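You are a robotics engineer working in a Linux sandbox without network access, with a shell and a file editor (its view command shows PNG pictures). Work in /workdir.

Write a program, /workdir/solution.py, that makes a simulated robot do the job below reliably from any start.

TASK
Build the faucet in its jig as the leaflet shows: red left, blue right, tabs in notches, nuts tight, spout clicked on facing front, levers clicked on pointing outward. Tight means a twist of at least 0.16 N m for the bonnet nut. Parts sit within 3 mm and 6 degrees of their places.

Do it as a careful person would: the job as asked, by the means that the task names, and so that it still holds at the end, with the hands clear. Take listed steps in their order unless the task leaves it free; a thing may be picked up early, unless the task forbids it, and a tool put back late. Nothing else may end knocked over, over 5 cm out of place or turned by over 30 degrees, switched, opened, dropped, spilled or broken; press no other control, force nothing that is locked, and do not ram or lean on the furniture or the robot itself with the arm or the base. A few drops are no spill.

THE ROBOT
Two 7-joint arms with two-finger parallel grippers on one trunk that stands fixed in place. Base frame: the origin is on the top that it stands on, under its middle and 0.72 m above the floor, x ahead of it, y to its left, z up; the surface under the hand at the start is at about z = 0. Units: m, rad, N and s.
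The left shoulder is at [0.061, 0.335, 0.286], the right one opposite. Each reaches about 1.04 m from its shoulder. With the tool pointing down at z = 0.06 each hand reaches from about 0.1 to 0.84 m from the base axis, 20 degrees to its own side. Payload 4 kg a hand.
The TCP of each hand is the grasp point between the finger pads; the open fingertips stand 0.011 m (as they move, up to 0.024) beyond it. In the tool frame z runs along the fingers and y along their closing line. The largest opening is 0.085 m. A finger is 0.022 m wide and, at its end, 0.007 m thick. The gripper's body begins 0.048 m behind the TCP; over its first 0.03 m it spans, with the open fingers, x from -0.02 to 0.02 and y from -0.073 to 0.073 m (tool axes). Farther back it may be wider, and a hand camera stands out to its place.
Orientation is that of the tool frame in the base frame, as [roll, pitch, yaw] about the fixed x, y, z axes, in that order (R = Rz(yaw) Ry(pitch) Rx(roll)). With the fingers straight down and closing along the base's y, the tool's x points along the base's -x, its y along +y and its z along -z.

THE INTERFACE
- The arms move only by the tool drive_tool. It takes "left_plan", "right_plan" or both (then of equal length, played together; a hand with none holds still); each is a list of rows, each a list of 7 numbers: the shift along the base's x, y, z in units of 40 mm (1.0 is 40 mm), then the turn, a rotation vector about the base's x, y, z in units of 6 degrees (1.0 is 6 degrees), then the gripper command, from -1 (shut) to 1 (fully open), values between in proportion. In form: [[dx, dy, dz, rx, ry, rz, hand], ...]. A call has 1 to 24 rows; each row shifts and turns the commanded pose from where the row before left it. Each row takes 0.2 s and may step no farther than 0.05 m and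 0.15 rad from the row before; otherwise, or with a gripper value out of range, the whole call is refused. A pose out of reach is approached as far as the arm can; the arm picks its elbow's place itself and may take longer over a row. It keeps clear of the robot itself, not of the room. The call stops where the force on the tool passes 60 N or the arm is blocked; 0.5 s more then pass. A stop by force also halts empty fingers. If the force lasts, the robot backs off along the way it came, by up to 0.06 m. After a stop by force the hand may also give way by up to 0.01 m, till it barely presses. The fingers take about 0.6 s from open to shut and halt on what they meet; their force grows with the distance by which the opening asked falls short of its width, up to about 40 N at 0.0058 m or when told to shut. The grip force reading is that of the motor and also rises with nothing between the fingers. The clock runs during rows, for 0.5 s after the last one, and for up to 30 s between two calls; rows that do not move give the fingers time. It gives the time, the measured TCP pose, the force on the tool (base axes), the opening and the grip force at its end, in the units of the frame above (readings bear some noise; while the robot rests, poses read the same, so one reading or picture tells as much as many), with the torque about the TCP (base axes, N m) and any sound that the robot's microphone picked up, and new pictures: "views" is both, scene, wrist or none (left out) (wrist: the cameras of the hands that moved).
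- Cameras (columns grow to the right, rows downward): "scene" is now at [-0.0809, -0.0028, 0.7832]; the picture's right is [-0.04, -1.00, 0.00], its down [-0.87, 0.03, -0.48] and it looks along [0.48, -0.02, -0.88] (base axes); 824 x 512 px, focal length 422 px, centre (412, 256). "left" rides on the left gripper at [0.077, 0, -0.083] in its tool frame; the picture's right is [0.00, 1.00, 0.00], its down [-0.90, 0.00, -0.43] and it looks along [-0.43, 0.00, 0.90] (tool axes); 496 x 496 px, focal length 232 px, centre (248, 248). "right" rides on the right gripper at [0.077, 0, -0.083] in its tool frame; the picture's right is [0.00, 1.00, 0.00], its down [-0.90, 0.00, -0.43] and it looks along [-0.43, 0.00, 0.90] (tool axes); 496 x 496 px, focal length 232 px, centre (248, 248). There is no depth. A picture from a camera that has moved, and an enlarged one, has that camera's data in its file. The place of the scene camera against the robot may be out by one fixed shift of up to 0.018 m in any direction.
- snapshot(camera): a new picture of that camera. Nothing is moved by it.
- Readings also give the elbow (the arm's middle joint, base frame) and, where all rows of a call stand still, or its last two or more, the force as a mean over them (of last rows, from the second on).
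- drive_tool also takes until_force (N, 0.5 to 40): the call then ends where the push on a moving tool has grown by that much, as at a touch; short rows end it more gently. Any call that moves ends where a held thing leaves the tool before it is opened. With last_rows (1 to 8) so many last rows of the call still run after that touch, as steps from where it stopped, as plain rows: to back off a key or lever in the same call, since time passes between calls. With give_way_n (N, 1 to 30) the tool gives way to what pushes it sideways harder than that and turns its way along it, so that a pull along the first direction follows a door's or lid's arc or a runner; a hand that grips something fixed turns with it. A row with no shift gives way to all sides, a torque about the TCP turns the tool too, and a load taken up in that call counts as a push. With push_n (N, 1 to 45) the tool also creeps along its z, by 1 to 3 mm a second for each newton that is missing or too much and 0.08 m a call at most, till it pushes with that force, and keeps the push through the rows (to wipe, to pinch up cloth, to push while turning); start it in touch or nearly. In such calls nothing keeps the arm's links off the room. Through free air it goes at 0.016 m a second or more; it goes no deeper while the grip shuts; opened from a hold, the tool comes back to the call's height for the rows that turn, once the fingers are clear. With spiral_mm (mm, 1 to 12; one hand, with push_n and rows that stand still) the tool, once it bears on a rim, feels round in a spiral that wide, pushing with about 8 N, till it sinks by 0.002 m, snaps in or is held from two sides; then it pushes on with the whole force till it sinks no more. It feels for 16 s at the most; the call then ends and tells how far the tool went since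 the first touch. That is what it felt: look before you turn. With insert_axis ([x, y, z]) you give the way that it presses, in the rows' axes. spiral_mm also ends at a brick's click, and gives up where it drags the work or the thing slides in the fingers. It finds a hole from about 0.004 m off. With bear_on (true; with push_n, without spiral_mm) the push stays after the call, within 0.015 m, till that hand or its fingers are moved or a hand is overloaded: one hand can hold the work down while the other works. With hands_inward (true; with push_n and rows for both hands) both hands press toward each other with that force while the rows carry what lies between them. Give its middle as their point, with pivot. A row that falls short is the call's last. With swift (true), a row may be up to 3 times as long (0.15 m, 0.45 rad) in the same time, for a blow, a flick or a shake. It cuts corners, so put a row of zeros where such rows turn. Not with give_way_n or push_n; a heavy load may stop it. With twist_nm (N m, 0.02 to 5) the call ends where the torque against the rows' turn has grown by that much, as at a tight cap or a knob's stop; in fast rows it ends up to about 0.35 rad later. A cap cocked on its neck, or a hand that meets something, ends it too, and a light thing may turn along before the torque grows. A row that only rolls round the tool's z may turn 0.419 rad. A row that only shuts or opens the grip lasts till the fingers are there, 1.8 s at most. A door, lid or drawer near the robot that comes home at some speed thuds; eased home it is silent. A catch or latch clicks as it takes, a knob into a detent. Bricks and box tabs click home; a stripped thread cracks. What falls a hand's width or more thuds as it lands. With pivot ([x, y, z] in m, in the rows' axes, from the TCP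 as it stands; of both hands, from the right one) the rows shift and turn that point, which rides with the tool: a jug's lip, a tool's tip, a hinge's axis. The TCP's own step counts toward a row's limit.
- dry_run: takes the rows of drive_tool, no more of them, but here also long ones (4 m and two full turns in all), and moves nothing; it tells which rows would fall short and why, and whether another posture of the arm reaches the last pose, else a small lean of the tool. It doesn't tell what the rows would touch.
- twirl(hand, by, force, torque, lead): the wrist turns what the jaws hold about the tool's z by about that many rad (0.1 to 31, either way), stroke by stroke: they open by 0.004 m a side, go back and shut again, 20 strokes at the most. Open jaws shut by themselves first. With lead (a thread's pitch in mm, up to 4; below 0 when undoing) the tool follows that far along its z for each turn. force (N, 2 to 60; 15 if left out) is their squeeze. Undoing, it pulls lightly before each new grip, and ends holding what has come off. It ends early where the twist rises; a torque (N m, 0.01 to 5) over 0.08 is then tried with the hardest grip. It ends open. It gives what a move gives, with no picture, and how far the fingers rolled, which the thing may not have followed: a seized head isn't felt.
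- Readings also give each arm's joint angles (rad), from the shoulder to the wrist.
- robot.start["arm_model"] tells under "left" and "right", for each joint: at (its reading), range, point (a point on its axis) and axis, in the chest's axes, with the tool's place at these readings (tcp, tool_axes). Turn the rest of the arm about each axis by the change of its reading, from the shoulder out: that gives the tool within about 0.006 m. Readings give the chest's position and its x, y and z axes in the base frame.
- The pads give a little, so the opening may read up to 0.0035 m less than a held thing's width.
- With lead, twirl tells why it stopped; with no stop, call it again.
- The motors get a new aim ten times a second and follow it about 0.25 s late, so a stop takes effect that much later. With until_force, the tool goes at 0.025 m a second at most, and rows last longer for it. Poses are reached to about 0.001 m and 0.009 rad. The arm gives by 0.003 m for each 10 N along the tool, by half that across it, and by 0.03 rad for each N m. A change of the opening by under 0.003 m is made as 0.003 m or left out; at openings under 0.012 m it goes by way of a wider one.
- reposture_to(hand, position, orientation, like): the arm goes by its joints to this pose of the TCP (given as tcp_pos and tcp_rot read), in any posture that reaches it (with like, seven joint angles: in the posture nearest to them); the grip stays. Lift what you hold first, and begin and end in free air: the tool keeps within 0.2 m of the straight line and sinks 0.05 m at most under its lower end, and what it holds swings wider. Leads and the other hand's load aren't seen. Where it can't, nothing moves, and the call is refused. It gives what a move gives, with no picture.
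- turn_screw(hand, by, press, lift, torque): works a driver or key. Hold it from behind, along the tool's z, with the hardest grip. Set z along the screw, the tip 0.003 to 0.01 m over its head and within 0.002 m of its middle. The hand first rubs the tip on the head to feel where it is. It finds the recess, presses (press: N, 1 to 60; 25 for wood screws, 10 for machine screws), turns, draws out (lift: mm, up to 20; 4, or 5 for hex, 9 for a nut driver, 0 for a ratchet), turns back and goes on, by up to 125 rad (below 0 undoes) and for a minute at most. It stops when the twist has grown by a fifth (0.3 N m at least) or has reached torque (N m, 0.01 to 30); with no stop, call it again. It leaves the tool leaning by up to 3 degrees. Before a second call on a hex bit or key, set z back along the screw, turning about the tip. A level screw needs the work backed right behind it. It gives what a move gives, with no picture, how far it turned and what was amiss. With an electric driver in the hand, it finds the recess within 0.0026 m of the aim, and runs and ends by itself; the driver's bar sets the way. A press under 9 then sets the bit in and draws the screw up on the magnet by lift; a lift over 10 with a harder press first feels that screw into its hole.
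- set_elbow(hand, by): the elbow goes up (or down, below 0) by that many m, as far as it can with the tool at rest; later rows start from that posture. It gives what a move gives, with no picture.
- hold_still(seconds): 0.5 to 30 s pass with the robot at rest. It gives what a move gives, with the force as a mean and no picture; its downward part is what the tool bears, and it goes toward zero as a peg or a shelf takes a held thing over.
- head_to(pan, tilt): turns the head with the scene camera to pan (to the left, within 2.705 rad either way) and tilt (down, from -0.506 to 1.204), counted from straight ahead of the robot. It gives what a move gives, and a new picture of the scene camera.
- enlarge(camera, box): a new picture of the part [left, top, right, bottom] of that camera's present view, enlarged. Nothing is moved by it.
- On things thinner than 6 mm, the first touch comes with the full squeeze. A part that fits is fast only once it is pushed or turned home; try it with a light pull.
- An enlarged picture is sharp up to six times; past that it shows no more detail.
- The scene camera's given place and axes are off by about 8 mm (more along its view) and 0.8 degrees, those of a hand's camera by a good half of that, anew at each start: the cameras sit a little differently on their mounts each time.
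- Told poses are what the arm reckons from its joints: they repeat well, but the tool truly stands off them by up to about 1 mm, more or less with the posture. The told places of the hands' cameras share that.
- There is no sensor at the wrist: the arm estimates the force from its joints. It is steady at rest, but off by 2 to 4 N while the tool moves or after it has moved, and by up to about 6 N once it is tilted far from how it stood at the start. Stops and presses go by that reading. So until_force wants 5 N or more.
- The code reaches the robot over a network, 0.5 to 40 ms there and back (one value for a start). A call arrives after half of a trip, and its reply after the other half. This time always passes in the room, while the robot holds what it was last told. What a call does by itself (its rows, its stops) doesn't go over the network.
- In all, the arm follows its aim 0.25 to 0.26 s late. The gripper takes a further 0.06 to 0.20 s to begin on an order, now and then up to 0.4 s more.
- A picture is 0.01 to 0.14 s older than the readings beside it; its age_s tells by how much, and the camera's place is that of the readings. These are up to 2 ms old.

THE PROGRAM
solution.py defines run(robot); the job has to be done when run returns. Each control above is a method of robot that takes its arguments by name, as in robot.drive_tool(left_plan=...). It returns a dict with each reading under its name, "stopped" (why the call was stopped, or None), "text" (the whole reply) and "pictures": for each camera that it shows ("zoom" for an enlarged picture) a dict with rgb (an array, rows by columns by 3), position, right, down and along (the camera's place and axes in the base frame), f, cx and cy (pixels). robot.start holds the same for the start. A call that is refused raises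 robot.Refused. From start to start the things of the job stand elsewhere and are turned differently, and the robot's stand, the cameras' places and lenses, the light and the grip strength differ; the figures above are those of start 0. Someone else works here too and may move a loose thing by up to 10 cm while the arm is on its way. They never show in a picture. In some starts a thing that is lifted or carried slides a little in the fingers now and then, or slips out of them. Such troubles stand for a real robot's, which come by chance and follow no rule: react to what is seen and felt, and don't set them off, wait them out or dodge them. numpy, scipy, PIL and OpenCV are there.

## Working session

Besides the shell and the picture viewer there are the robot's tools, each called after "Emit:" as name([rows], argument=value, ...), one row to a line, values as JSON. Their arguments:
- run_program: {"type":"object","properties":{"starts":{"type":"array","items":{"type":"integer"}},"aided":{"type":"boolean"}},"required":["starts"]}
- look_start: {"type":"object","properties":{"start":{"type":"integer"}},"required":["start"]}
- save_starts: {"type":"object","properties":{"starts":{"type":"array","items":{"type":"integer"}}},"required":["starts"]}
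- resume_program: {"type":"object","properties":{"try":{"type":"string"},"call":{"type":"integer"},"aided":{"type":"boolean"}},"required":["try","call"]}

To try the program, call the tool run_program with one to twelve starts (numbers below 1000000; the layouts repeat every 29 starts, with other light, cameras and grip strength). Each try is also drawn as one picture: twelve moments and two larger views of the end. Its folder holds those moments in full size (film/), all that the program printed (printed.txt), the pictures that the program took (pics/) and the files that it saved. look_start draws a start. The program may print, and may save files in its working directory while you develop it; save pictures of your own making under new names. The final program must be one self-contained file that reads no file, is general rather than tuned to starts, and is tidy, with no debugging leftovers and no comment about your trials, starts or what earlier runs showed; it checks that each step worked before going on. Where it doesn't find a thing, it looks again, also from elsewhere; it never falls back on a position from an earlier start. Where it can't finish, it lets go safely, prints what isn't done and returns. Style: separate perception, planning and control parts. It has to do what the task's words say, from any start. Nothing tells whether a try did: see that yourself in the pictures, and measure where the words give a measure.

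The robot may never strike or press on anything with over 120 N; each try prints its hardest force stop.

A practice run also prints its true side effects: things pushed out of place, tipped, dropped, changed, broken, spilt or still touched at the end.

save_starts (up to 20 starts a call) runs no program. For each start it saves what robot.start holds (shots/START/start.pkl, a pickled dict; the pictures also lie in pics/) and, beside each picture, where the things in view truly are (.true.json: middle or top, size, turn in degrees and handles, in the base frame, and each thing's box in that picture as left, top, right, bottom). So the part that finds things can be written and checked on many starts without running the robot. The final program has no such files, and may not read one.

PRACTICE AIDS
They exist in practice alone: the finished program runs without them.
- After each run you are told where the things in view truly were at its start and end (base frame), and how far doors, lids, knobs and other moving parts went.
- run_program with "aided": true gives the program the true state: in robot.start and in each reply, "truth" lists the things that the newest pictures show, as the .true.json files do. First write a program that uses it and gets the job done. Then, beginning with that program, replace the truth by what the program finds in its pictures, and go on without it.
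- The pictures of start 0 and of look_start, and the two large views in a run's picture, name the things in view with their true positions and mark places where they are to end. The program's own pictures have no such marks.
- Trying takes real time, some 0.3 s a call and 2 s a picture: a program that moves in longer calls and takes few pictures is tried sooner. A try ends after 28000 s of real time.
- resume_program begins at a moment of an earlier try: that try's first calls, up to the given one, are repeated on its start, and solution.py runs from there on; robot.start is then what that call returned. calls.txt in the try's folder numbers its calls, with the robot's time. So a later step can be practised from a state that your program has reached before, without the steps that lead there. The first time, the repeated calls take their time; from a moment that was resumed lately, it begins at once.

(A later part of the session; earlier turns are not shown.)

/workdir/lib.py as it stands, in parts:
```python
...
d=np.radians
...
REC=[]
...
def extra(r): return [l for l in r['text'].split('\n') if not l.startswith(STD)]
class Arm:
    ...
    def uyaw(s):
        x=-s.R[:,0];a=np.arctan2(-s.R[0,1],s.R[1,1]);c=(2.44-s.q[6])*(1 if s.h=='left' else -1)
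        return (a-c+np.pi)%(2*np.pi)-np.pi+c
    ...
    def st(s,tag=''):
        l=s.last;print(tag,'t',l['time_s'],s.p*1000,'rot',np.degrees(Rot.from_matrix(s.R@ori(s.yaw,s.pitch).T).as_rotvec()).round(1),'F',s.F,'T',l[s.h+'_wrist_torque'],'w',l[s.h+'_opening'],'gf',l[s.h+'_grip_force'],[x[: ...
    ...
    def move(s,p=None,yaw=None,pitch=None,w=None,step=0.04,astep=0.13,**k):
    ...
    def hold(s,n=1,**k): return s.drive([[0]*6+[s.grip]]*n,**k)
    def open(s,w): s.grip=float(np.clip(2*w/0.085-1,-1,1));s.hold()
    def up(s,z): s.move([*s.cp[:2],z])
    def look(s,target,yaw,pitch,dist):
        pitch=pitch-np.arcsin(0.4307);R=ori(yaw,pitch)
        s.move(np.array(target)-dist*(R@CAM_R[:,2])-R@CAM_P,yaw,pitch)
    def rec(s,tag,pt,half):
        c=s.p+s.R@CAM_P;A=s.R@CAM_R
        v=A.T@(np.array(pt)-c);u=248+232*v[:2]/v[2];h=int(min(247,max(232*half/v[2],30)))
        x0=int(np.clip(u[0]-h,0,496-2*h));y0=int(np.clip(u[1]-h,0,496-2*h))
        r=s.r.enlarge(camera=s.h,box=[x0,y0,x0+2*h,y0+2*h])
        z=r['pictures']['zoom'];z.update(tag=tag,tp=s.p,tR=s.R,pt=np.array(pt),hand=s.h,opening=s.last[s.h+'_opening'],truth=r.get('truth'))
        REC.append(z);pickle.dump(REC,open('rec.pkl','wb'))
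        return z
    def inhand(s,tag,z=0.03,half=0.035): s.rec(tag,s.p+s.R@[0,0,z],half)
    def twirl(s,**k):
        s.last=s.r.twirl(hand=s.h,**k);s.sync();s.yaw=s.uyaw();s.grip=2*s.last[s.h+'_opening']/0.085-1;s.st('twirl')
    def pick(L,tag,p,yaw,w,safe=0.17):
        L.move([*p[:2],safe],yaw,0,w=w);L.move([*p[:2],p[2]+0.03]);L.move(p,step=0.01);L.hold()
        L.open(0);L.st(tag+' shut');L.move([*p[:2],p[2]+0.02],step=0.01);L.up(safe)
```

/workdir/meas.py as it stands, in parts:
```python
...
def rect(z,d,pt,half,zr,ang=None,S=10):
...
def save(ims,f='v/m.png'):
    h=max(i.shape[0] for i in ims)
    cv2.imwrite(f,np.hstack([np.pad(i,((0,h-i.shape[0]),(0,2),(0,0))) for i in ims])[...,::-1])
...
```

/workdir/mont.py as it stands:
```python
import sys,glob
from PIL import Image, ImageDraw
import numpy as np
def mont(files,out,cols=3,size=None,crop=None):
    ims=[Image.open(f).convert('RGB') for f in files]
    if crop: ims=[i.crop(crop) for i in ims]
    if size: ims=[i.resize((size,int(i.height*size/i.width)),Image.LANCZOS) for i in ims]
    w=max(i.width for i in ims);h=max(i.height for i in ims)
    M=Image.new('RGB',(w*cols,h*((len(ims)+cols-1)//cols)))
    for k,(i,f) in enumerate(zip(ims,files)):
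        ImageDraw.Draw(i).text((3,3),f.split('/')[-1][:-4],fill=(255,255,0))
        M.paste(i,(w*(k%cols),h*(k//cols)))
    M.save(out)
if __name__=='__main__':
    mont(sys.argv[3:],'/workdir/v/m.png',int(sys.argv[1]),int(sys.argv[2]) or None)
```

Emit:
resume_program(try="011_start1", call=78, aided=true)

```text
start 1: the program ran to its end; ended at 350 s after 63 calls; force stops 0; side effects: none; picture: runs/012_start1/film.png
truly, at the start (base frame, m): red valve cartridge middle [0.667, 0.112, 0.042], turned -25.0 degrees; packing ring middle [0.63, 0.082, 0.022], turned 180.0 degrees; handle bell middle [0.265, 0.077, 0.035], turned 180.0 degrees; blue valve cartridge middle [0.564, 0.17, 0.03], turned 106.0 degrees; packing ring middle [0.63, 0.017, 0.022], turned 180.0 degrees; handle bell middle [0.265, -0.008, 0.035], turned 180.0 degrees; spout collar middle [0.538, -0.033, 0.023], turned 106.0 degrees; lift rod middle [0.64, -0.053, 0.051], turned -180.0 degrees; bonnet nut middle [0.713, 0.091, 0.02], turned 19.0 degrees; red dot lever middle [0.135, 0.053, 0.024], turned 90.0 degrees; bonnet nut middle [0.695, 0.012, 0.02], turned 180.0 degrees; blue dot lever middle [0.195, 0.053, 0.024], turned -90.0 degrees; gooseneck spout middle [0.415, -0.058, 0.082], turned -90.0 degrees; faucet body middle [0.42, 0.062, 0.06], turned 180.0 degrees; leaflet middle [0.406, -0.274, 0.133], turned -180.0 degrees; faucet parts board middle [0.42, -0.008, 0.036], turned 180.0 degrees
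truly, at the end (base frame, m): red valve cartridge middle [0.472, 0.061, 0.094], turned 0.0 degrees; packing ring middle [0.472, 0.062, 0.092], turned 180.0 degrees; handle bell middle [0.472, 0.062, 0.087], turned -90.0 degrees; blue valve cartridge middle [0.369, 0.062, 0.094], turned 175.0 degrees; packing ring middle [0.369, 0.062, 0.092], turned 179.0 degrees; handle bell middle [0.369, 0.062, 0.087], turned -90.0 degrees; spout collar middle [0.421, 0.062, 0.075], turned -70.0 degrees; lift rod middle [0.64, -0.053, 0.051], turned -180.0 degrees; bonnet nut middle [0.471, 0.062, 0.089], turned 89.0 degrees; red dot lever middle [0.135, 0.053, 0.024], turned 90.0 degrees; bonnet nut middle [0.369, 0.062, 0.09], turned 10.0 degrees; blue dot lever middle [0.195, 0.053, 0.024], turned -90.0 degrees; gooseneck spout middle [0.415, -0.058, 0.082], turned -90.0 degrees; faucet body middle [0.42, 0.062, 0.06], turned 180.0 degrees; faucet parts board middle [0.42, -0.008, 0.036], turned 180.0 degrees; leaflet middle [0.406, -0.274, 0.133], turned -180.0 degrees
nut shut t 197.0 [694.7  12.   40.1] rot [ 0.1 -0.1  0. ] F [-1.3  0.6 -1.4] T [-0.16, -0.36, 0.01] w 0.0309 gf 42.3 []
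down t 207.1 [368.8  61.7 114.6] rot [-0.   0.1  0.1] F [-0.6  0.5 -0.2] T [0.07, -0.33, 0.05] w 0.0309 gf 43.2 []
twirl t 272.1 [368.2  62.6 110.4] rot [ 0.2 -0.3  0. ] F [-0.2  0.3 -2.8] T [-0.18, -0.19, 0.08] w 0.0473 gf 0.1 ['fingers rolled: 17.104', 'strokes: 6']
['time_s: 272.1', 'head pan, tilt: [0.077, 1.035]', 'fingers rolled: 17.104', 'strokes: 6']
bell shut t 289.4 [265.6  77.8  50.6] rot [ 0.1  0.1 -0.1] F [-0.7  0.   3. ] T [-0.09, -0.09, -0.02] w 0.0445 gf 43.1 []
down t 300.8 [471.1  62.2 102.8] rot [-0.1  0.3  0.1] F [-0.1  0.3  1. ] T [-0.14, -0.22, -0.05] w 0.0445 gf 42.7 []
bell shut t 310.9 [264.4  -7.8  49.5] rot [-0.1 -0.2 -0.1] F [-0.1 -1.  -1.1] T [0.12, -0.18, 0.06] w 0.0445 gf 42.7 []
down t 322.2 [368.7  61.9 101.5] rot [-0.   0.  -0.1] F [-0.7 -0.2 -0.3] T [0.03, -0.13, 0.06] w 0.0445 gf 43.0 []
collar shut t 334.9 [538.4 -32.6  37.8] rot [0.1 0.  0.2] F [ 0.5  0.7 -1.8] T [-0.18, -0.03, 0.04] w 0.0323 gf 42.7 []
down t 347.9 [420.5  62.3 111.4] rot [ 0.1 -0.2 -0.2] F [-1.9 -0.5  0.4] T [-0.03, -0.22, 0.05] w 0.0323 gf 43.1 []
```

```bash
cd /workdir; grep -n twirl runs/012_start1/calls.txt; tail -1 runs/012_start1/calls.txt
cat > solution.py <<'E'
import sys; sys.path.insert(0,'/workdir')
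from lib import *
def run(robot):
    L=Arm(robot,'left');R=Arm(robot,'right')
    print({k:v for k,v in robot.start.items() if not k.startswith(('left_','right_','text','truth','pict','arm','chest'))})
    def nut():
        t=[t for t in robot.snapshot(camera='left')['truth'] if 'nut' in t['name'] and t['centre'][0]<0.4][0]; return t['yaw'],t['centre']
    y,c=nut();print(y,c,np.degrees(L.yaw))
    yaw=d(y+90);yaw+=np.round((L.yaw+1-yaw)/d(60))*d(60)
    L.move([0.369,0.062,0.112],yaw);L.hold();L.st('open');L.open(0);L.st('shut')
    for i in range(16):
        L.move(yaw=L.yaw-d(2 if i<6 else 6));L.hold(2)
        print(i,np.degrees(L.yaw-yaw).round(1),np.degrees(L.uyaw()-yaw).round(1),L.last['left_wrist_torque'][2],L.last['left_opening'],nut() if i%3==0 else '',extra(L.last))
E
```

```text
77:77 126.6 s twirl
78:78 186.5 s twirl
91:91 272.1 s twirl
141 350.4 s enlarge
```

Emit:
resume_program(try="012_start1", call=91, aided=true)

```text
start 1: the program ran to its end; ended at 303 s after 42 calls; force stops 0; side effects: fc nut1 is still touched; picture: runs/013_start1/film.png
truly, at the start (base frame, m): red valve cartridge middle [0.667, 0.112, 0.042], turned -25.0 degrees; packing ring middle [0.63, 0.082, 0.022], turned 180.0 degrees; handle bell middle [0.265, 0.077, 0.035], turned 180.0 degrees; blue valve cartridge middle [0.564, 0.17, 0.03], turned 106.0 degrees; packing ring middle [0.63, 0.017, 0.022], turned 180.0 degrees; handle bell middle [0.265, -0.008, 0.035], turned 180.0 degrees; spout collar middle [0.538, -0.033, 0.023], turned 106.0 degrees; lift rod middle [0.64, -0.053, 0.051], turned -180.0 degrees; bonnet nut middle [0.713, 0.091, 0.02], turned 19.0 degrees; red dot lever middle [0.135, 0.053, 0.024], turned 90.0 degrees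; bonnet nut middle [0.695, 0.012, 0.02], turned 180.0 degrees; blue dot lever middle [0.195, 0.053, 0.024], turned -90.0 degrees; gooseneck spout middle [0.415, -0.058, 0.082], turned -90.0 degrees; faucet body middle [0.42, 0.062, 0.06], turned 180.0 degrees; leaflet middle [0.406, -0.274, 0.133], turned -180.0 degrees; faucet parts board middle [0.42, -0.008, 0.036], turned 180.0 degrees
truly, at the end (base frame, m): red valve cartridge middle [0.471, 0.061, 0.094], turned 0.0 degrees; handle bell middle [0.265, 0.077, 0.035], turned 180.0 degrees; blue valve cartridge middle [0.369, 0.061, 0.094], turned 175.0 degrees; handle bell middle [0.265, -0.008, 0.035], turned 180.0 degrees; spout collar middle [0.538, -0.033, 0.023], turned 106.0 degrees; lift rod middle [0.64, -0.053, 0.051], turned -180.0 degrees; bonnet nut middle [0.471, 0.061, 0.089], turned 89.0 degrees; red dot lever middle [0.135, 0.053, 0.024], turned 90.0 degrees; bonnet nut middle [0.369, 0.062, 0.09], turned -62.0 degrees; blue dot lever middle [0.195, 0.053, 0.024], turned -90.0 degrees; gooseneck spout middle [0.415, -0.058, 0.082], turned -90.0 degrees; faucet body middle [0.42, 0.062, 0.06], turned 180.0 degrees; faucet parts board middle [0.42, -0.008, 0.036], turned 180.0 degrees; leaflet middle [0.406, -0.274, 0.133], turned -180.0 degrees
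{'stopped': None, 'time_s': 272.1, 'head pan, tilt': [0.077, 1.035], 'fingers rolled': 17.104, 'strokes': 6}
10.0 [0.368, 0.063, 0.09] -80.30662539896996
open t 275.2 [369.1  61.4 112.3] rot [ 0.  -0.1  0. ] F [ 0.   0.9 -1.9] T [-0.31, -0.07, -0.06] w 0.0473 gf 0.1 []
shut t 276.8 [369.3  61.5 112.4] rot [ 0.2 -0.2  0. ] F [ 0.3  1.3 -1.6] T [-0.23, -0.18, -0.05] w 0.0309 gf 43.1 []
0 -2.0 -2.0 -0.03 0.0309 (8.0, [0.368, 0.062, 0.09]) []
1 -4.0 -4.0 -0.01 0.0309  []
2 -6.0 -5.8 -0.03 0.0309  []
3 -8.0 -8.0 -0.01 0.0309 (2.0, [0.368, 0.062, 0.09]) []
4 -10.0 -9.8 -0.08 0.0309  []
5 -12.0 -12.0 -0.09 0.0309  []
6 -18.0 -18.2 -0.23 0.0309 (-8.0, [0.368, 0.062, 0.09]) []
7 -24.0 -24.0 -0.02 0.0309  []
8 -30.0 -30.1 -0.07 0.0309  []
9 -36.0 -36.0 -0.04 0.0309 (-26.0, [0.368, 0.062, 0.09]) []
10 -42.0 -41.9 0.03 0.0309  []
11 -48.0 -48.1 0.05 0.0309  []
12 -54.0 -54.0 0.09 0.0309 (-44.0, [0.368, 0.062, 0.09]) []
13 -60.0 -60.1 -0.07 0.0309  []
14 -66.0 -65.8 0.01 0.0309  []
15 -72.0 -71.9 0.01 0.0309 (-62.0, [0.369, 0.062, 0.09]) []
```

```bash
cd /workdir; cat > solution.py <<'E'
import sys; sys.path.insert(0,'/workdir')
from lib import *
def run(robot):
    L=Arm(robot,'left');R=Arm(robot,'right')
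    def nut():
        t=[t for t in robot.snapshot(camera='left')['truth'] if 'nut' in t['name'] and t['centre'][0]<0.4][0]; return t['yaw'],t['centre'],t['foot_top_z']
    for i in range(3):
        L.twirl(by=31,force=15,torque=0.25,lead=1.5);print(L.last['stopped'],nut())
        if L.last['stopped']: break
    y,c,_=nut();print(y,c,np.degrees(L.yaw))
    yaw=d(y+90);yaw+=np.round((d(120)-yaw)/d(60))*d(60)
    L.move([0.369,0.062,0.109],yaw);L.hold();L.st('open');L.open(0);L.st('shut')
    for i in range(16):
        L.move(yaw=L.yaw-d(2 if i<6 else 6));L.hold(2)
        print(i,np.degrees(L.yaw-yaw).round(1),np.degrees(L.uyaw()-yaw).round(1),L.last['left_wrist_torque'][2],L.last['left_opening'],nut() if i%3==0 else '',extra(L.last))
E
```

```text
(no output)
```

Emit:
resume_program(try="012_start1", call=91, aided=true)

```text
start 1: the program ran to its end; ended at 339 s after 44 calls; force stops 0; side effects: fc nut1 is still touched; picture: runs/014_start1/film.png
truly, at the start (base frame, m): red valve cartridge middle [0.667, 0.112, 0.042], turned -25.0 degrees; packing ring middle [0.63, 0.082, 0.022], turned 180.0 degrees; handle bell middle [0.265, 0.077, 0.035], turned 180.0 degrees; blue valve cartridge middle [0.564, 0.17, 0.03], turned 106.0 degrees; packing ring middle [0.63, 0.017, 0.022], turned 180.0 degrees; handle bell middle [0.265, -0.008, 0.035], turned 180.0 degrees; spout collar middle [0.538, -0.033, 0.023], turned 106.0 degrees; lift rod middle [0.64, -0.053, 0.051], turned -180.0 degrees; bonnet nut middle [0.713, 0.091, 0.02], turned 19.0 degrees; red dot lever middle [0.135, 0.053, 0.024], turned 90.0 degrees; bonnet nut middle [0.695, 0.012, 0.02], turned 180.0 degrees; blue dot lever middle [0.195, 0.053, 0.024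], turned -90.0 degrees; gooseneck spout middle [0.415, -0.058, 0.082], turned -90.0 degrees; faucet body middle [0.42, 0.062, 0.06], turned 180.0 degrees; leaflet middle [0.406, -0.274, 0.133], turned -180.0 degrees; faucet parts board middle [0.42, -0.008, 0.036], turned 180.0 degrees
truly, at the end (base frame, m): red valve cartridge middle [0.471, 0.062, 0.094], turned 1.0 degrees; handle bell middle [0.265, 0.077, 0.035], turned -180.0 degrees; blue valve cartridge middle [0.369, 0.061, 0.094], turned 174.0 degrees; handle bell middle [0.265, -0.008, 0.035], turned -180.0 degrees; spout collar middle [0.538, -0.033, 0.023], turned 106.0 degrees; lift rod middle [0.64, -0.053, 0.051], turned -180.0 degrees; bonnet nut middle [0.471, 0.063, 0.089], turned 90.0 degrees; red dot lever middle [0.135, 0.053, 0.024], turned 90.0 degrees; bonnet nut middle [0.369, 0.061, 0.089], turned 126.0 degrees; blue dot lever middle [0.195, 0.053, 0.024], turned -90.0 degrees; gooseneck spout middle [0.415, -0.058, 0.082], turned -90.0 degrees; faucet body middle [0.42, 0.062, 0.06], turned -179.0 degrees; faucet parts board middle [0.42, -0.008, 0.036], turned -180.0 degrees; leaflet middle [0.406, -0.274, 0.133], turned -180.0 degrees
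twirl t 309.7 [368.   63.4 109.8] rot [-0.1 -0.9 -0. ] F [-0.7 -1.6 -0.9] T [0.19, -0.34, 0.0] w 0.0473 gf 0.0 ['fingers rolled: 3.822', 'strokes: 4', 'stopped: the twist at the wrist rose to the torque asked for']
the twist at the wrist rose to the torque asked for (139.0, [0.369, 0.061, 0.089], [0.081, 0.097])
139.0 [0.369, 0.061, 0.089] 109.30286113074358
open t 311.3 [369.1  62.6 108.9] rot [-0.1 -0.1  0.3] F [-2.1  0.2 -2.6] T [-0.01, -0.49, 0.04] w 0.0473 gf 0.1 []
shut t 312.4 [368.8  62.5 109. ] rot [-0.1 -0.1  0.2] F [-1.6  0.8 -2.7] T [-0.17, -0.41, -0.01] w 0.0313 gf 42.4 []
0 -2.0 -1.4 0.31 0.0309 (137.0, [0.369, 0.062, 0.089], [0.081, 0.097]) []
1 -4.0 -3.0 0.41 0.0313  []
2 -6.0 -4.8 0.46 0.0313  []
3 -8.0 -6.6 0.58 0.0313 (133.0, [0.369, 0.063, 0.089], [0.081, 0.097]) []
4 -10.0 -8.8 0.59 0.0313  []
5 -12.0 -10.4 0.65 0.0313  []
6 -18.0 -16.4 0.95 0.0316 (125.0, [0.369, 0.063, 0.089], [0.081, 0.097]) []
7 -24.0 -22.7 0.74 0.0333  []
8 -30.0 -28.6 0.61 0.0343  []
9 -36.0 -35.2 0.5 0.0354 (123.0, [0.369, 0.063, 0.089], [0.081, 0.097]) []
10 -42.0 -40.9 0.55 0.0357  []
11 -48.0 -47.5 0.39 0.0357  []
12 -54.0 -53.8 0.07 0.0354 (123.0, [0.369, 0.062, 0.089], [0.081, 0.097]) []
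13 -60.0 -60.1 -0.15 0.0343  []
14 -66.0 -66.2 -0.3 0.0333  []
15 -72.0 -72.2 -0.49 0.0313 (126.0, [0.369, 0.061, 0.089], [0.081, 0.097]) []
```

```bash
cd /workdir
cat > solution.py <<'E'
import sys; sys.path.insert(0,'/workdir')
from lib import *
def run(robot):
    L=Arm(robot,'left');R=Arm(robot,'right')
    L.move([0.5,0.05,0.2],d(0))
    L.pick('rod',[0.64,-0.053,0.096],d(0),0.035,safe=0.15)
    L.move([0.55,0.039,0.2],d(0));L.move([0.42,0.039,0.21],d(90));L.move([0.42,0.039,0.178],step=0.01);L.hold();L.inhand('rod',0.05,0.05)
    L.move([0.42,0.039,0.135],step=0.005,until_force=6);L.st('down')
    L.open(0.03);L.up(0.24)
    L.move([0.461,-0.058,0.24],d(180));L.rec('spout',[0.42,-0.058,0.09],0.08)
    L.pick('spout',[0.461,-0.058,0.104],d(180),0.05,safe=0.24)
    L.inhand('spout',0.05,0.06)
    L.move([0.461,0.062,0.25],d(180))
    L.move([0.42,0.062,0.25],d(90));L.move([0.42,0.062,0.2],step=0.01);L.hold();L.inhand('spout',0.07,0.04)
    L.move([0.42,0.062,0.16],step=0.005,until_force=6);L.st('down')
    for f in (10,15,20,25,30,35): L.hold(4,push_n=f);L.st('pushed')
    L.inhand('spout',0.07,0.04)
    L.open(0.05);L.up(0.28)
    for tag,p,yaw,x,y2 in (('blue',[0.195,0.077,0.041],270,0.369,0),('red',[0.135,0.077,0.041],270,0.471,180)):
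        L.move([0.25,0.15,0.28],d(90))
        L.pick(tag,p,d(90),0.04,safe=0.17)
        L.up(0.28);L.move([x,0.15,0.28],d(y2));L.move([x,0.15,0.19]);L.move([x,0.062,0.19]);L.move([x,0.062,0.157],step=0.01);L.hold();L.inhand(tag,0.025,0.04)
        L.move([x,0.062,0.13],step=0.005,until_force=6);L.st('down')
        for f in (10,15,20,25,30): L.hold(4,push_n=f);L.st('pushed')
        L.open(0.04);L.up(0.28)
    L.move([0.42,0.15,0.28],d(250));L.look([0.42,0.062,0.13],d(260),d(60),0.3);L.rec('all',[0.42,0.062,0.13],0.12)
E
```

```text
(no output)
```

Emit:
resume_program(try="012_start1", call=141, aided=true)

```text
start 1: the program ran to its end; ended at 483 s after 95 calls; force stops 0; side effects: none; picture: runs/015_start1/film.png
truly, at the start (base frame, m): red valve cartridge middle [0.667, 0.112, 0.042], turned -25.0 degrees; packing ring middle [0.63, 0.082, 0.022], turned 180.0 degrees; handle bell middle [0.265, 0.077, 0.035], turned 180.0 degrees; blue valve cartridge middle [0.564, 0.17, 0.03], turned 106.0 degrees; packing ring middle [0.63, 0.017, 0.022], turned 180.0 degrees; handle bell middle [0.265, -0.008, 0.035], turned 180.0 degrees; spout collar middle [0.538, -0.033, 0.023], turned 106.0 degrees; lift rod middle [0.64, -0.053, 0.051], turned -180.0 degrees; bonnet nut middle [0.713, 0.091, 0.02], turned 19.0 degrees; red dot lever middle [0.135, 0.053, 0.024], turned 90.0 degrees; bonnet nut middle [0.695, 0.012, 0.02], turned 180.0 degrees; blue dot lever middle [0.195, 0.053, 0.024], turned -90.0 degrees; gooseneck spout middle [0.415, -0.058, 0.082], turned -90.0 degrees; faucet body middle [0.42, 0.062, 0.06], turned 180.0 degrees; leaflet middle [0.406, -0.274, 0.133], turned -180.0 degrees; faucet parts board middle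 [0.42, -0.008, 0.036], turned 180.0 degrees
truly, at the end (base frame, m): red valve cartridge middle [0.472, 0.061, 0.094], turned 0.0 degrees; packing ring middle [0.472, 0.061, 0.092], turned -180.0 degrees; handle bell middle [0.473, 0.062, 0.087], turned -88.0 degrees; blue valve cartridge middle [0.37, 0.061, 0.094], turned 176.0 degrees; handle bell middle [0.369, 0.061, 0.087], turned -90.0 degrees; spout collar middle [0.42, 0.062, 0.075], turned -72.0 degrees; lift rod middle [0.422, 0.04, 0.103], turned -100.0 degrees; bonnet nut middle [0.472, 0.062, 0.089], turned 89.0 degrees; red dot lever middle [0.495, 0.053, 0.124], turned 160.0 degrees; bonnet nut middle [0.37, 0.061, 0.09], turned 10.0 degrees; blue dot lever middle [0.346, 0.061, 0.126], turned 180.0 degrees; gooseneck spout middle [0.42, 0.106, 0.157], turned -179.0 degrees; faucet body middle [0.421, 0.061, 0.06], turned -180.0 degrees; faucet parts board middle [0.42, -0.008, 0.036], turned 180.0 degrees; leaflet middle [0.406, -0.274, 0.133], turned -180.0 degrees
w 0.0207 gf 42.9 []
down t 399.4 [419.7  61.4 178.9] rot [-0.1  0.1  0.2] F [0.3 0.2 0.1] T [-0.27, -0.02, 0.11] w 0.0207 gf 43.1 []
pushed t 400.7 [420.1  61.4 178.7] rot [-0.2  0.1  0.2] F [-0.8  0.6  9.2] T [-0.19, 0.06, 0.1] w 0.0207 gf 42.9 []
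pushed t 402.0 [419.9  61.4 178.6] rot [-0.1 -0.1  0.2] F [-0.4  0.9 12.9] T [-0.15, 0.08, 0.1] w 0.0207 gf 43.0 []
pushed t 403.4 [420.3  61.4 177.7] rot [-0.1 -0.   0.2] F [-0.9  2.4 18.6] T [-0.16, 0.19, 0.06] w 0.0207 gf 42.9 ['heard: snap']
pushed t 404.7 [420.3  61.3 177.7] rot [-0.1 -0.2  0.2] F [-2.1  3.7 24.7] T [-0.16, 0.19, 0.08] w 0.0207 gf 43.1 []
pushed t 406.0 [420.   61.2 175.2] rot [-0.1 -0.2  0.2] F [-1.8  3.6 25.5] T [-0.11, 0.24, 0.12] w 0.0207 gf 42.4 []
pushed t 407.3 [420.   60.1 166.9] rot [-0.2 -0.2  0.2] F [-3.3  2.2 26.2] T [-0.09, 0.07, 0.14] w 0.0207 gf 42.6 []
blue shut t 419.2 [195.7  75.8  40.6] rot [ 0.3  0.4 -0.3] F [-0.7  1.7 -1.5] T [-0.28, -0.26, -0.04] w 0.0228 gf 42.5 []
down t 432.6 [368.6  61.1 142.3] rot [ 0.3 -0.2  0. ] F [-1.   0.  -1.3] T [0.0, -0.21, 0.08] w 0.0228 gf 42.9 []
pushed t 433.9 [368.2  61.4 141.2] rot [ 0.3 -0.3  0. ] F [-2.8  2.   9.3] T [0.07, -0.03, 0.02] w 0.0228 gf 42.9 ['heard: snap']
pushed t 435.2 [368.2  61.4 141.1] rot [ 0.3 -0.3 -0.1] F [-4.5  2.7 14. ] T [0.06, 0.0, 0.06] w 0.0228 gf 42.5 []
pushed t 436.5 [369.   61.3 138.1] rot [ 0.2 -0.4 -0. ] F [-4.7  4.  16.9] T [-0.18, -0.09, 0.13] w 0.0228 gf 43.0 []
pushed t 437.9 [369.8  61.5 133.5] rot [-0.  -0.6 -0.1] F [-3.2  4.7 20.8] T [-0.15, -0.04, 0.12] w 0.0228 gf 42.8 []
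pushed t 439.2 [369.8  61.5 133.3] rot [-0.1 -0.6 -0.1] F [-4.6  6.3 28.4] T [-0.16, 0.01, 0.11] w 0.0228 gf 42.6 []
red shut t 452.8 [136.   76.9  40.9] rot [-0.4  0.6 -0.1] F [-1.6 -0.4 -1.9] T [0.01, -0.04, -0.03] w 0.0228 gf 43.3 []
down t 466.8 [472.1  61.4 143. ] rot [-0.4 -0.3 -0.3] F [ 2.  -1.6 -0.7] T [0.16, 0.09, -0.09] w 0.0228 gf 42.9 []
pushed t 468.2 [472.4  61.4 142.5] rot [-0.4 -0.5 -0.3] F [-1.2  0.9  9.9] T [0.25, 0.11, -0.06] w 0.0228 gf 43.0 []
pushed t 469.5 [472.5  61.3 142.1] rot [-0.5 -0.6 -0.3] F [-2.8  2.  15.3] T [0.26, 0.11, -0.05] w 0.0228 gf 42.7 []
pushed t 470.8 [472.7  61.4 140.3] rot [-0.5 -0.7 -0.2] F [-2.5  2.5 17.9] T [0.26, 0.04, -0.06] w 0.0228 gf 42.3 []
pushed t 472.1 [473.9  61.2 134.4] rot [-0.6 -0.9 -0.2] F [-2.4  3.5 21.5] T [-0.02, -0.07, 0.09] w 0.0221 gf 42.7 []
pushed t 473.5 [474.   61.1 134.1] rot [-0.5 -0.9 -0.2] F [-5.   4.7 30.3] T [0.14, 0.01, 0.09] w 0.0221 gf 43.2 []
```

```bash
cd /workdir; head -3 runs/015_start1/printed.txt|cut -c1-150; python3 mont.py 4 400 runs/015_start1/pics/*zoom.png
```

```text
rod shut t 363.2 [640.7 -53.1  95.8] rot [ 0.  -0.2  0.1] F [-0.1  0.5 -1.3] T [-0.25, -0.28, -0.01] w 0.0136 gf 42.7 []
down t 376.0 [419.8  39.4 147.2] rot [ 0.2 -0.1  0.2] F [-0.1  1.1 -0.1] T [-0.17, -0.11, -0.12] w 0.0133 gf 43.4 []
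spout shut t 388.4 [461.2 -58.2 103.4] rot [ 0.   0.1 -0. ] F [-0.2  0.7  0.5] T [-0.14, -0.04, 0.06] w 0.0207 gf 42.9 []
```

View /workdir/v/m.png

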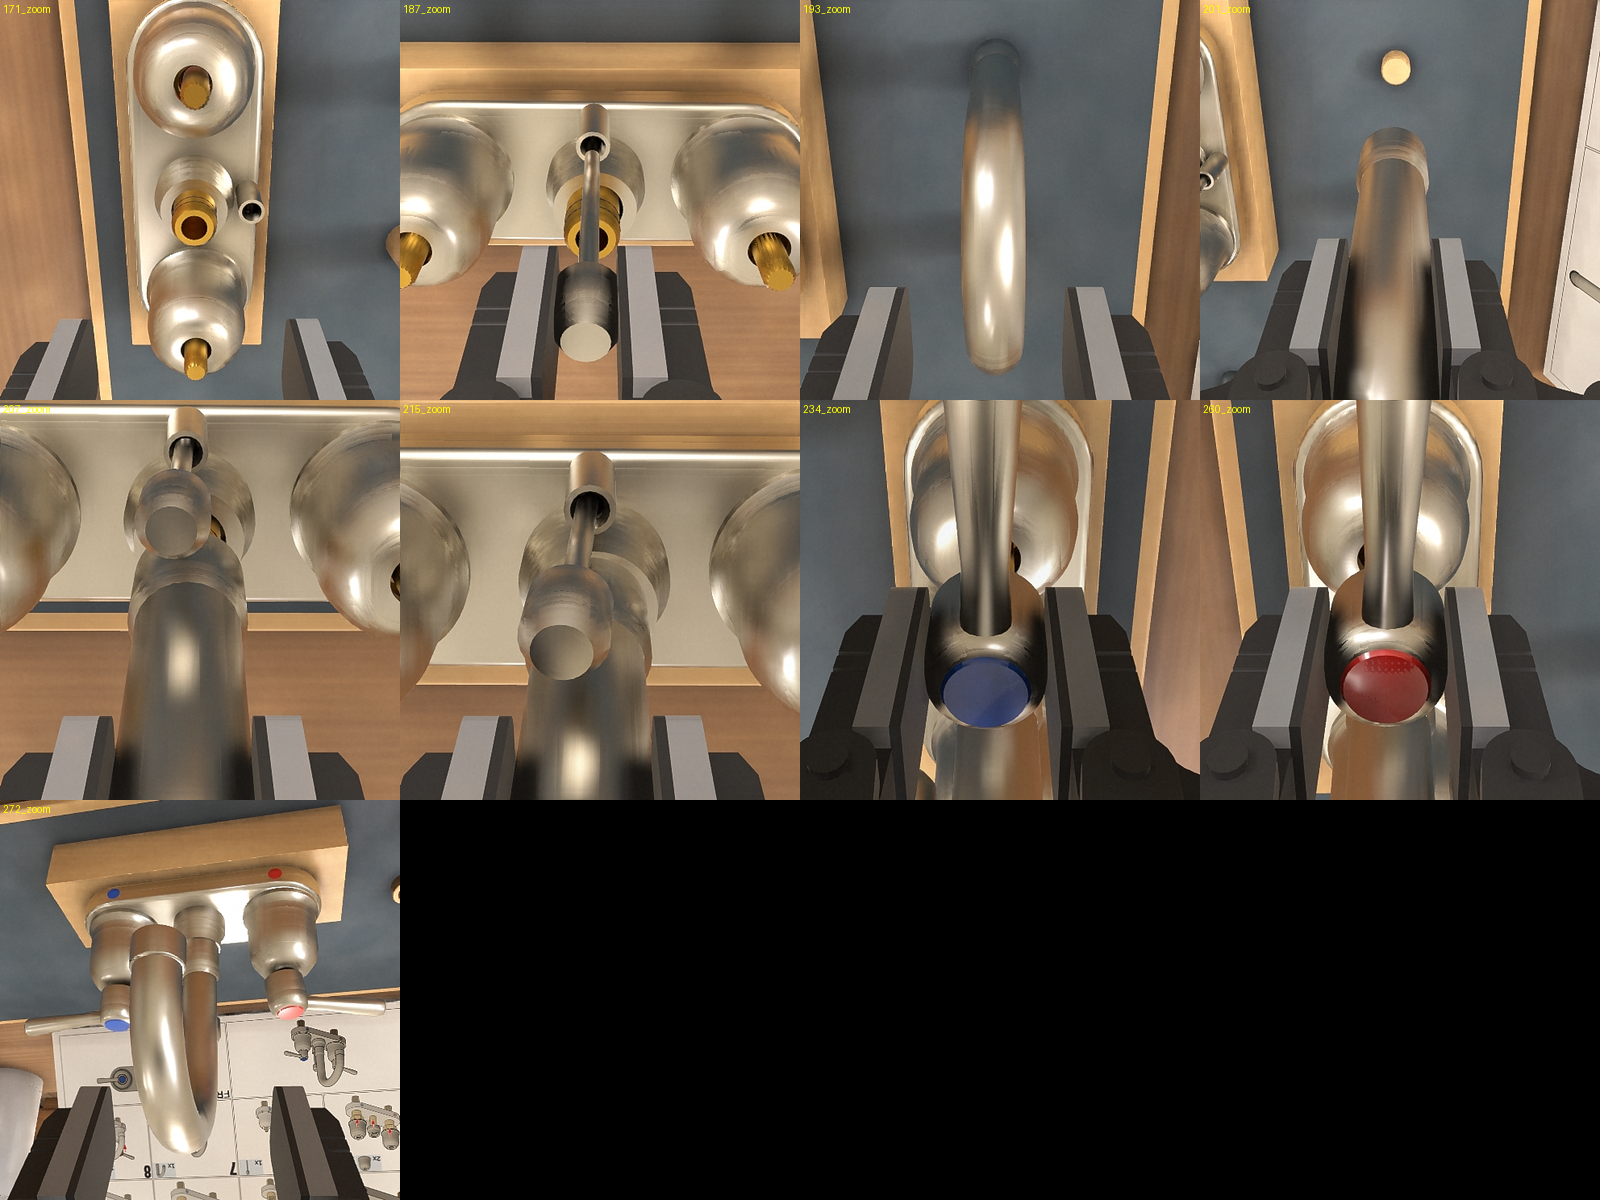

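```bash
cd /workdir
python3 -c "
import pickle
R=pickle.load(open('runs/015_start1/rec.pkl','rb'))
for z in R[-3:]:
    print(z['tag'],z['tp'],[(t['name'],t['centre'],t['yaw'],t['tilt'],t['foot_top_z']) for t in z['truth'] if 'lever' in t['name']])
"; tail -14 runs/015_start1/calls.txt
```

```text
blue [0.3694 0.0607 0.1572] [('red dot lever', [0.135, 0.053, 0.024], 90.0, 0, [0.012, 0.037]), ('blue dot lever', [0.346, 0.061, 0.141], 180.0, 0, [0.128, 0.153])]
red [0.4718 0.0618 0.1575] [('red dot lever', [0.496, 0.061, 0.14], 178.0, 2, [0.126, 0.154]), ('blue dot lever', [0.346, 0.061, 0.126], 180.0, 0, [0.114, 0.138])]
all [0.4463 0.2084 0.255 ] [('red dot lever', [0.495, 0.053, 0.124], 160.0, 6, [0.108, 0.14]), ('blue dot lever', [0.346, 0.061, 0.126], 180.0, 0, [0.114, 0.138])]
223 465.2 s drive_tool
224 465.2 s enlarge
225 466.8 s drive_tool
226 468.2 s drive_tool
227 469.5 s drive_tool
228 470.8 s drive_tool
229 472.1 s drive_tool
230 473.5 s drive_tool
231 475.2 s drive_tool
232 477.3 s drive_tool
233 478.8 s drive_tool
234 481.3 s drive_tool
235 482.8 s drive_tool
236 482.9 s enlarge
```

```bash
cd /workdir; cat > solution.py <<'E'
import sys; sys.path.insert(0,'/workdir')
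from lib import *
def run(robot):
    L=Arm(robot,'left');R=Arm(robot,'right')
    def lev(tag):
        t=[t for t in robot.snapshot(camera='left')['truth'] if 'red dot' in t['name']][0]; print(tag,t['yaw'],t['tilt'],t['centre'],t['foot_top_z'])
    lev('held')
    L.open(0.032);lev('open');robot.hold_still(seconds=2);lev('wait')
    L.up(0.17);lev('up');L.open(0);L.move([0.472,0.061,0.168])
    L.move([0.472,0.061,0.15],step=0.005,until_force=6);L.st('touch');lev('touch')
    for f in (10,15,20,25,30,35,40,45): L.hold(4,push_n=f);L.st('pushed')
    L.up(0.18);lev('end')
E
```

```text
(no output)
```

Emit:
resume_program(try="015_start1", call=226, aided=true)

```text
start 1: the program ran to its end; ended at 488 s after 23 calls; force stops 0; side effects: fc lever hot is still touched; picture: runs/016_start1/film.png
truly, at the start (base frame, m): red valve cartridge middle [0.667, 0.112, 0.042], turned -25.0 degrees; packing ring middle [0.63, 0.082, 0.022], turned 180.0 degrees; handle bell middle [0.265, 0.077, 0.035], turned 180.0 degrees; blue valve cartridge middle [0.564, 0.17, 0.03], turned 106.0 degrees; packing ring middle [0.63, 0.017, 0.022], turned 180.0 degrees; handle bell middle [0.265, -0.008, 0.035], turned 180.0 degrees; spout collar middle [0.538, -0.033, 0.023], turned 106.0 degrees; lift rod middle [0.64, -0.053, 0.051], turned -180.0 degrees; bonnet nut middle [0.713, 0.091, 0.02], turned 19.0 degrees; red dot lever middle [0.135, 0.053, 0.024], turned 90.0 degrees; bonnet nut middle [0.695, 0.012, 0.02], turned 180.0 degrees; blue dot lever middle [0.195, 0.053, 0.024], turned -90.0 degrees; gooseneck spout middle [0.415, -0.058, 0.082], turned -90.0 degrees; faucet body middle [0.42, 0.062, 0.06], turned 180.0 degrees; leaflet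 middle [0.406, -0.274, 0.133], turned -180.0 degrees; faucet parts board middle [0.42, -0.008, 0.036], turned 180.0 degrees
truly, at the end (base frame, m): handle bell middle [0.473, 0.062, 0.087], turned -88.0 degrees; handle bell middle [0.369, 0.061, 0.087], turned -90.0 degrees; spout collar middle [0.42, 0.062, 0.075], turned -72.0 degrees; lift rod middle [0.422, 0.04, 0.103], turned -89.0 degrees; red dot lever middle [0.496, 0.06, 0.125], turned 177.0 degrees; blue dot lever middle [0.346, 0.062, 0.126], turned 179.0 degrees; gooseneck spout middle [0.42, 0.107, 0.157], turned -180.0 degrees; faucet body middle [0.421, 0.062, 0.06], turned 180.0 degrees; faucet parts board middle [0.42, -0.008, 0.036], turned 180.0 degrees; leaflet middle [0.406, -0.274, 0.133], turned -180.0 degrees
held 177.0 3 [0.496, 0.06, 0.125] [0.111, 0.139]
open 177.0 6 [0.496, 0.061, 0.125] [0.109, 0.14]
wait 177.0 6 [0.496, 0.061, 0.125] [0.109, 0.14]
up 177.0 6 [0.496, 0.061, 0.125] [0.109, 0.14]
touch t 476.4 [472.1  60.5 159.7] rot [0.2 0.6 0.1] F [-0.1  0.5 -0.5] T [-0.07, -0.15, -0.11] w 0.0 gf 33.4 []
touch 177.0 1 [0.496, 0.06, 0.126] [0.113, 0.138]
pushed t 477.7 [472.3  60.4 159.5] rot [0.2 0.5 0.1] F [-2.4  2.2 10.1] T [-0.02, -0.06, -0.08] w 0.0 gf 32.6 []
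pushed t 479.0 [472.4  60.4 159.4] rot [0.2 0.5 0.1] F [-3.8  3.1 15. ] T [0.02, -0.02, -0.06] w 0.0 gf 32.9 []
pushed t 480.4 [472.5  60.3 159.2] rot [ 0.1  0.4 -0. ] F [-4.7  2.5 20.2] T [0.06, 0.02, -0.08] w 0.0 gf 33.5 []
pushed t 481.7 [471.9  60.5 158.2] rot [0.2 0.3 0.1] F [-5.9  4.1 25. ] T [0.19, 0.08, -0.1] w 0.0 gf 32.8 ['heard: snap']
pushed t 483.0 [472.   60.4 158.2] rot [0.2 0.3 0.1] F [-7.3  5.  30.4] T [0.25, 0.11, -0.09] w 0.0 gf 33.5 []
pushed t 484.3 [472.1  60.4 158.2] rot [-0.   0.2  0.1] F [-8.4  4.6 35.3] T [0.24, 0.15, -0.09] w 0.0 gf 32.3 []
pushed t 485.7 [472.2  60.3 158.2] rot [-0.   0.2  0.1] F [-10.    6.1  40.8] T [0.21, 0.19, -0.1] w 0.0 gf 32.4 []
pushed t 487.0 [472.3  60.2 158.1] rot [-0.   0.2  0.1] F [-11.2   6.9  46.4] T [0.3, 0.28, -0.08] w 0.0 gf 33.1 []
end 177.0 0 [0.496, 0.06, 0.125] [0.112, 0.137]
```

```bash
cd /workdir
cat > solution.py <<'E'
import sys; sys.path.insert(0,'/workdir')
from lib import *
def run(robot):
    L=Arm(robot,'left');R=Arm(robot,'right')
    R.move([0.45,-0.12,0.36]);L.move([0.45,0.25,0.35],d(180))
    L.move([0.45,0.25,0.35],d(270),d(40))
    L.look([0.45,-0.12,0.42],d(270),d(90),0.4)
    def shot(tag):
        L.rec(tag,R.p+[0,0,0.06],0.11);REC[-1].update(op=R.p,oR=R.R,ow=R.last['right_opening']);pickle.dump(REC,open('rec.pkl','wb'))
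    shot('side')
    R.move(yaw=d(-90))
    for w in (0.085,0.05,0.025,0): R.open(w);L.hold();shot('front')
    R.move([0.35,-0.4,0.42],0)
    L.move([0.45,0.25,0.35],d(230),d(20))
    L.look([0.0,0,0.25],d(215),d(80),0.55);L.rec('trunk',[0,0,0.25],0.35)
E
```

```text
(no output)
```

Emit:
run_program(starts=[1], aided=true)

```text
start 1: the program ran to its end; ended at 30 s after 23 calls; force stops 0; side effects: none; picture: runs/017_start1/film.png
truly, at the start (base frame, m): red valve cartridge middle [0.667, 0.112, 0.042], turned -25.0 degrees; packing ring middle [0.63, 0.082, 0.022], turned 180.0 degrees; handle bell middle [0.265, 0.077, 0.035], turned 180.0 degrees; blue valve cartridge middle [0.564, 0.17, 0.03], turned 106.0 degrees; packing ring middle [0.63, 0.017, 0.022], turned 180.0 degrees; handle bell middle [0.265, -0.008, 0.035], turned 180.0 degrees; spout collar middle [0.538, -0.033, 0.023], turned 106.0 degrees; lift rod middle [0.64, -0.053, 0.051], turned -180.0 degrees; bonnet nut middle [0.713, 0.091, 0.02], turned 19.0 degrees; red dot lever middle [0.135, 0.053, 0.024], turned 90.0 degrees; bonnet nut middle [0.695, 0.012, 0.02], turned 180.0 degrees; blue dot lever middle [0.195, 0.053, 0.024], turned -90.0 degrees; gooseneck spout middle [0.415, -0.058, 0.082], turned -90.0 degrees; faucet body middle [0.42, 0.062, 0.06], turned 180.0 degrees; leaflet middle [0.406, -0.274, 0.133], turned -180.0 degrees; faucet parts board middle [0.42, -0.008, 0.036], turned 180.0 degrees
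truly, at the end (base frame, m): red valve cartridge middle [0.667, 0.112, 0.042], turned -25.0 degrees; packing ring middle [0.63, 0.082, 0.022], turned 180.0 degrees; handle bell middle [0.265, 0.077, 0.035], turned 180.0 degrees; blue valve cartridge middle [0.564, 0.17, 0.03], turned 106.0 degrees; packing ring middle [0.63, 0.017, 0.022], turned 180.0 degrees; handle bell middle [0.265, -0.008, 0.035], turned 180.0 degrees; spout collar middle [0.538, -0.033, 0.023], turned 106.0 degrees; lift rod middle [0.64, -0.053, 0.051], turned -180.0 degrees; bonnet nut middle [0.713, 0.091, 0.02], turned 19.0 degrees; red dot lever middle [0.135, 0.053, 0.024], turned 90.0 degrees; bonnet nut middle [0.695, 0.012, 0.02], turned 180.0 degrees; blue dot lever middle [0.195, 0.053, 0.024], turned -90.0 degrees; gooseneck spout middle [0.415, -0.058, 0.082], turned -90.0 degrees; faucet body middle [0.42, 0.062, 0.06], turned 180.0 degrees; leaflet middle [0.406, -0.274, 0.133], turned -180.0 degrees; faucet parts board middle [0.42, -0.008, 0.036], turned 180.0 degrees
```

```bash
cd /workdir; cat > m4.py <<'E'
from meas import *
R=pickle.load(open('runs/017_start1/rec.pkl','rb'));d=np.load('d1.npy')
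ims=[]
for z in R[:5]:
    z=dict(z);z['position']=z['position']-[0,0,z['op'][2]]
    ims.append(rect(z,d,z['op'],100 if z['tag']=='side' else 80,(-35,165),ang=np.pi,S=3));print(z['ow'])
save([ims[0],ims[1],ims[3]],'v/m.png')
E
python3 m4.py; python3 -c "
from PIL import Image;import glob
a=Image.open('/workdir/v/m.png');b=Image.open(sorted(glob.glob('/workdir/runs/017_start1/pics/*zoom.png'))[-1]).rotate(180).resize((400,400))
M=Image.new('RGB',(a.width+400,a.height));M.paste(a,(0,0));M.paste(b,(a.width,0));M.save('/workdir/v/m.png')"
```

```text
elev -1.1 dist 0.396
0.0853
elev -1.1 dist 0.396
0.0853
elev -1.1 dist 0.396
0.05
elev -1.1 dist 0.396
0.0252
elev -1.1 dist 0.396
0.0
```

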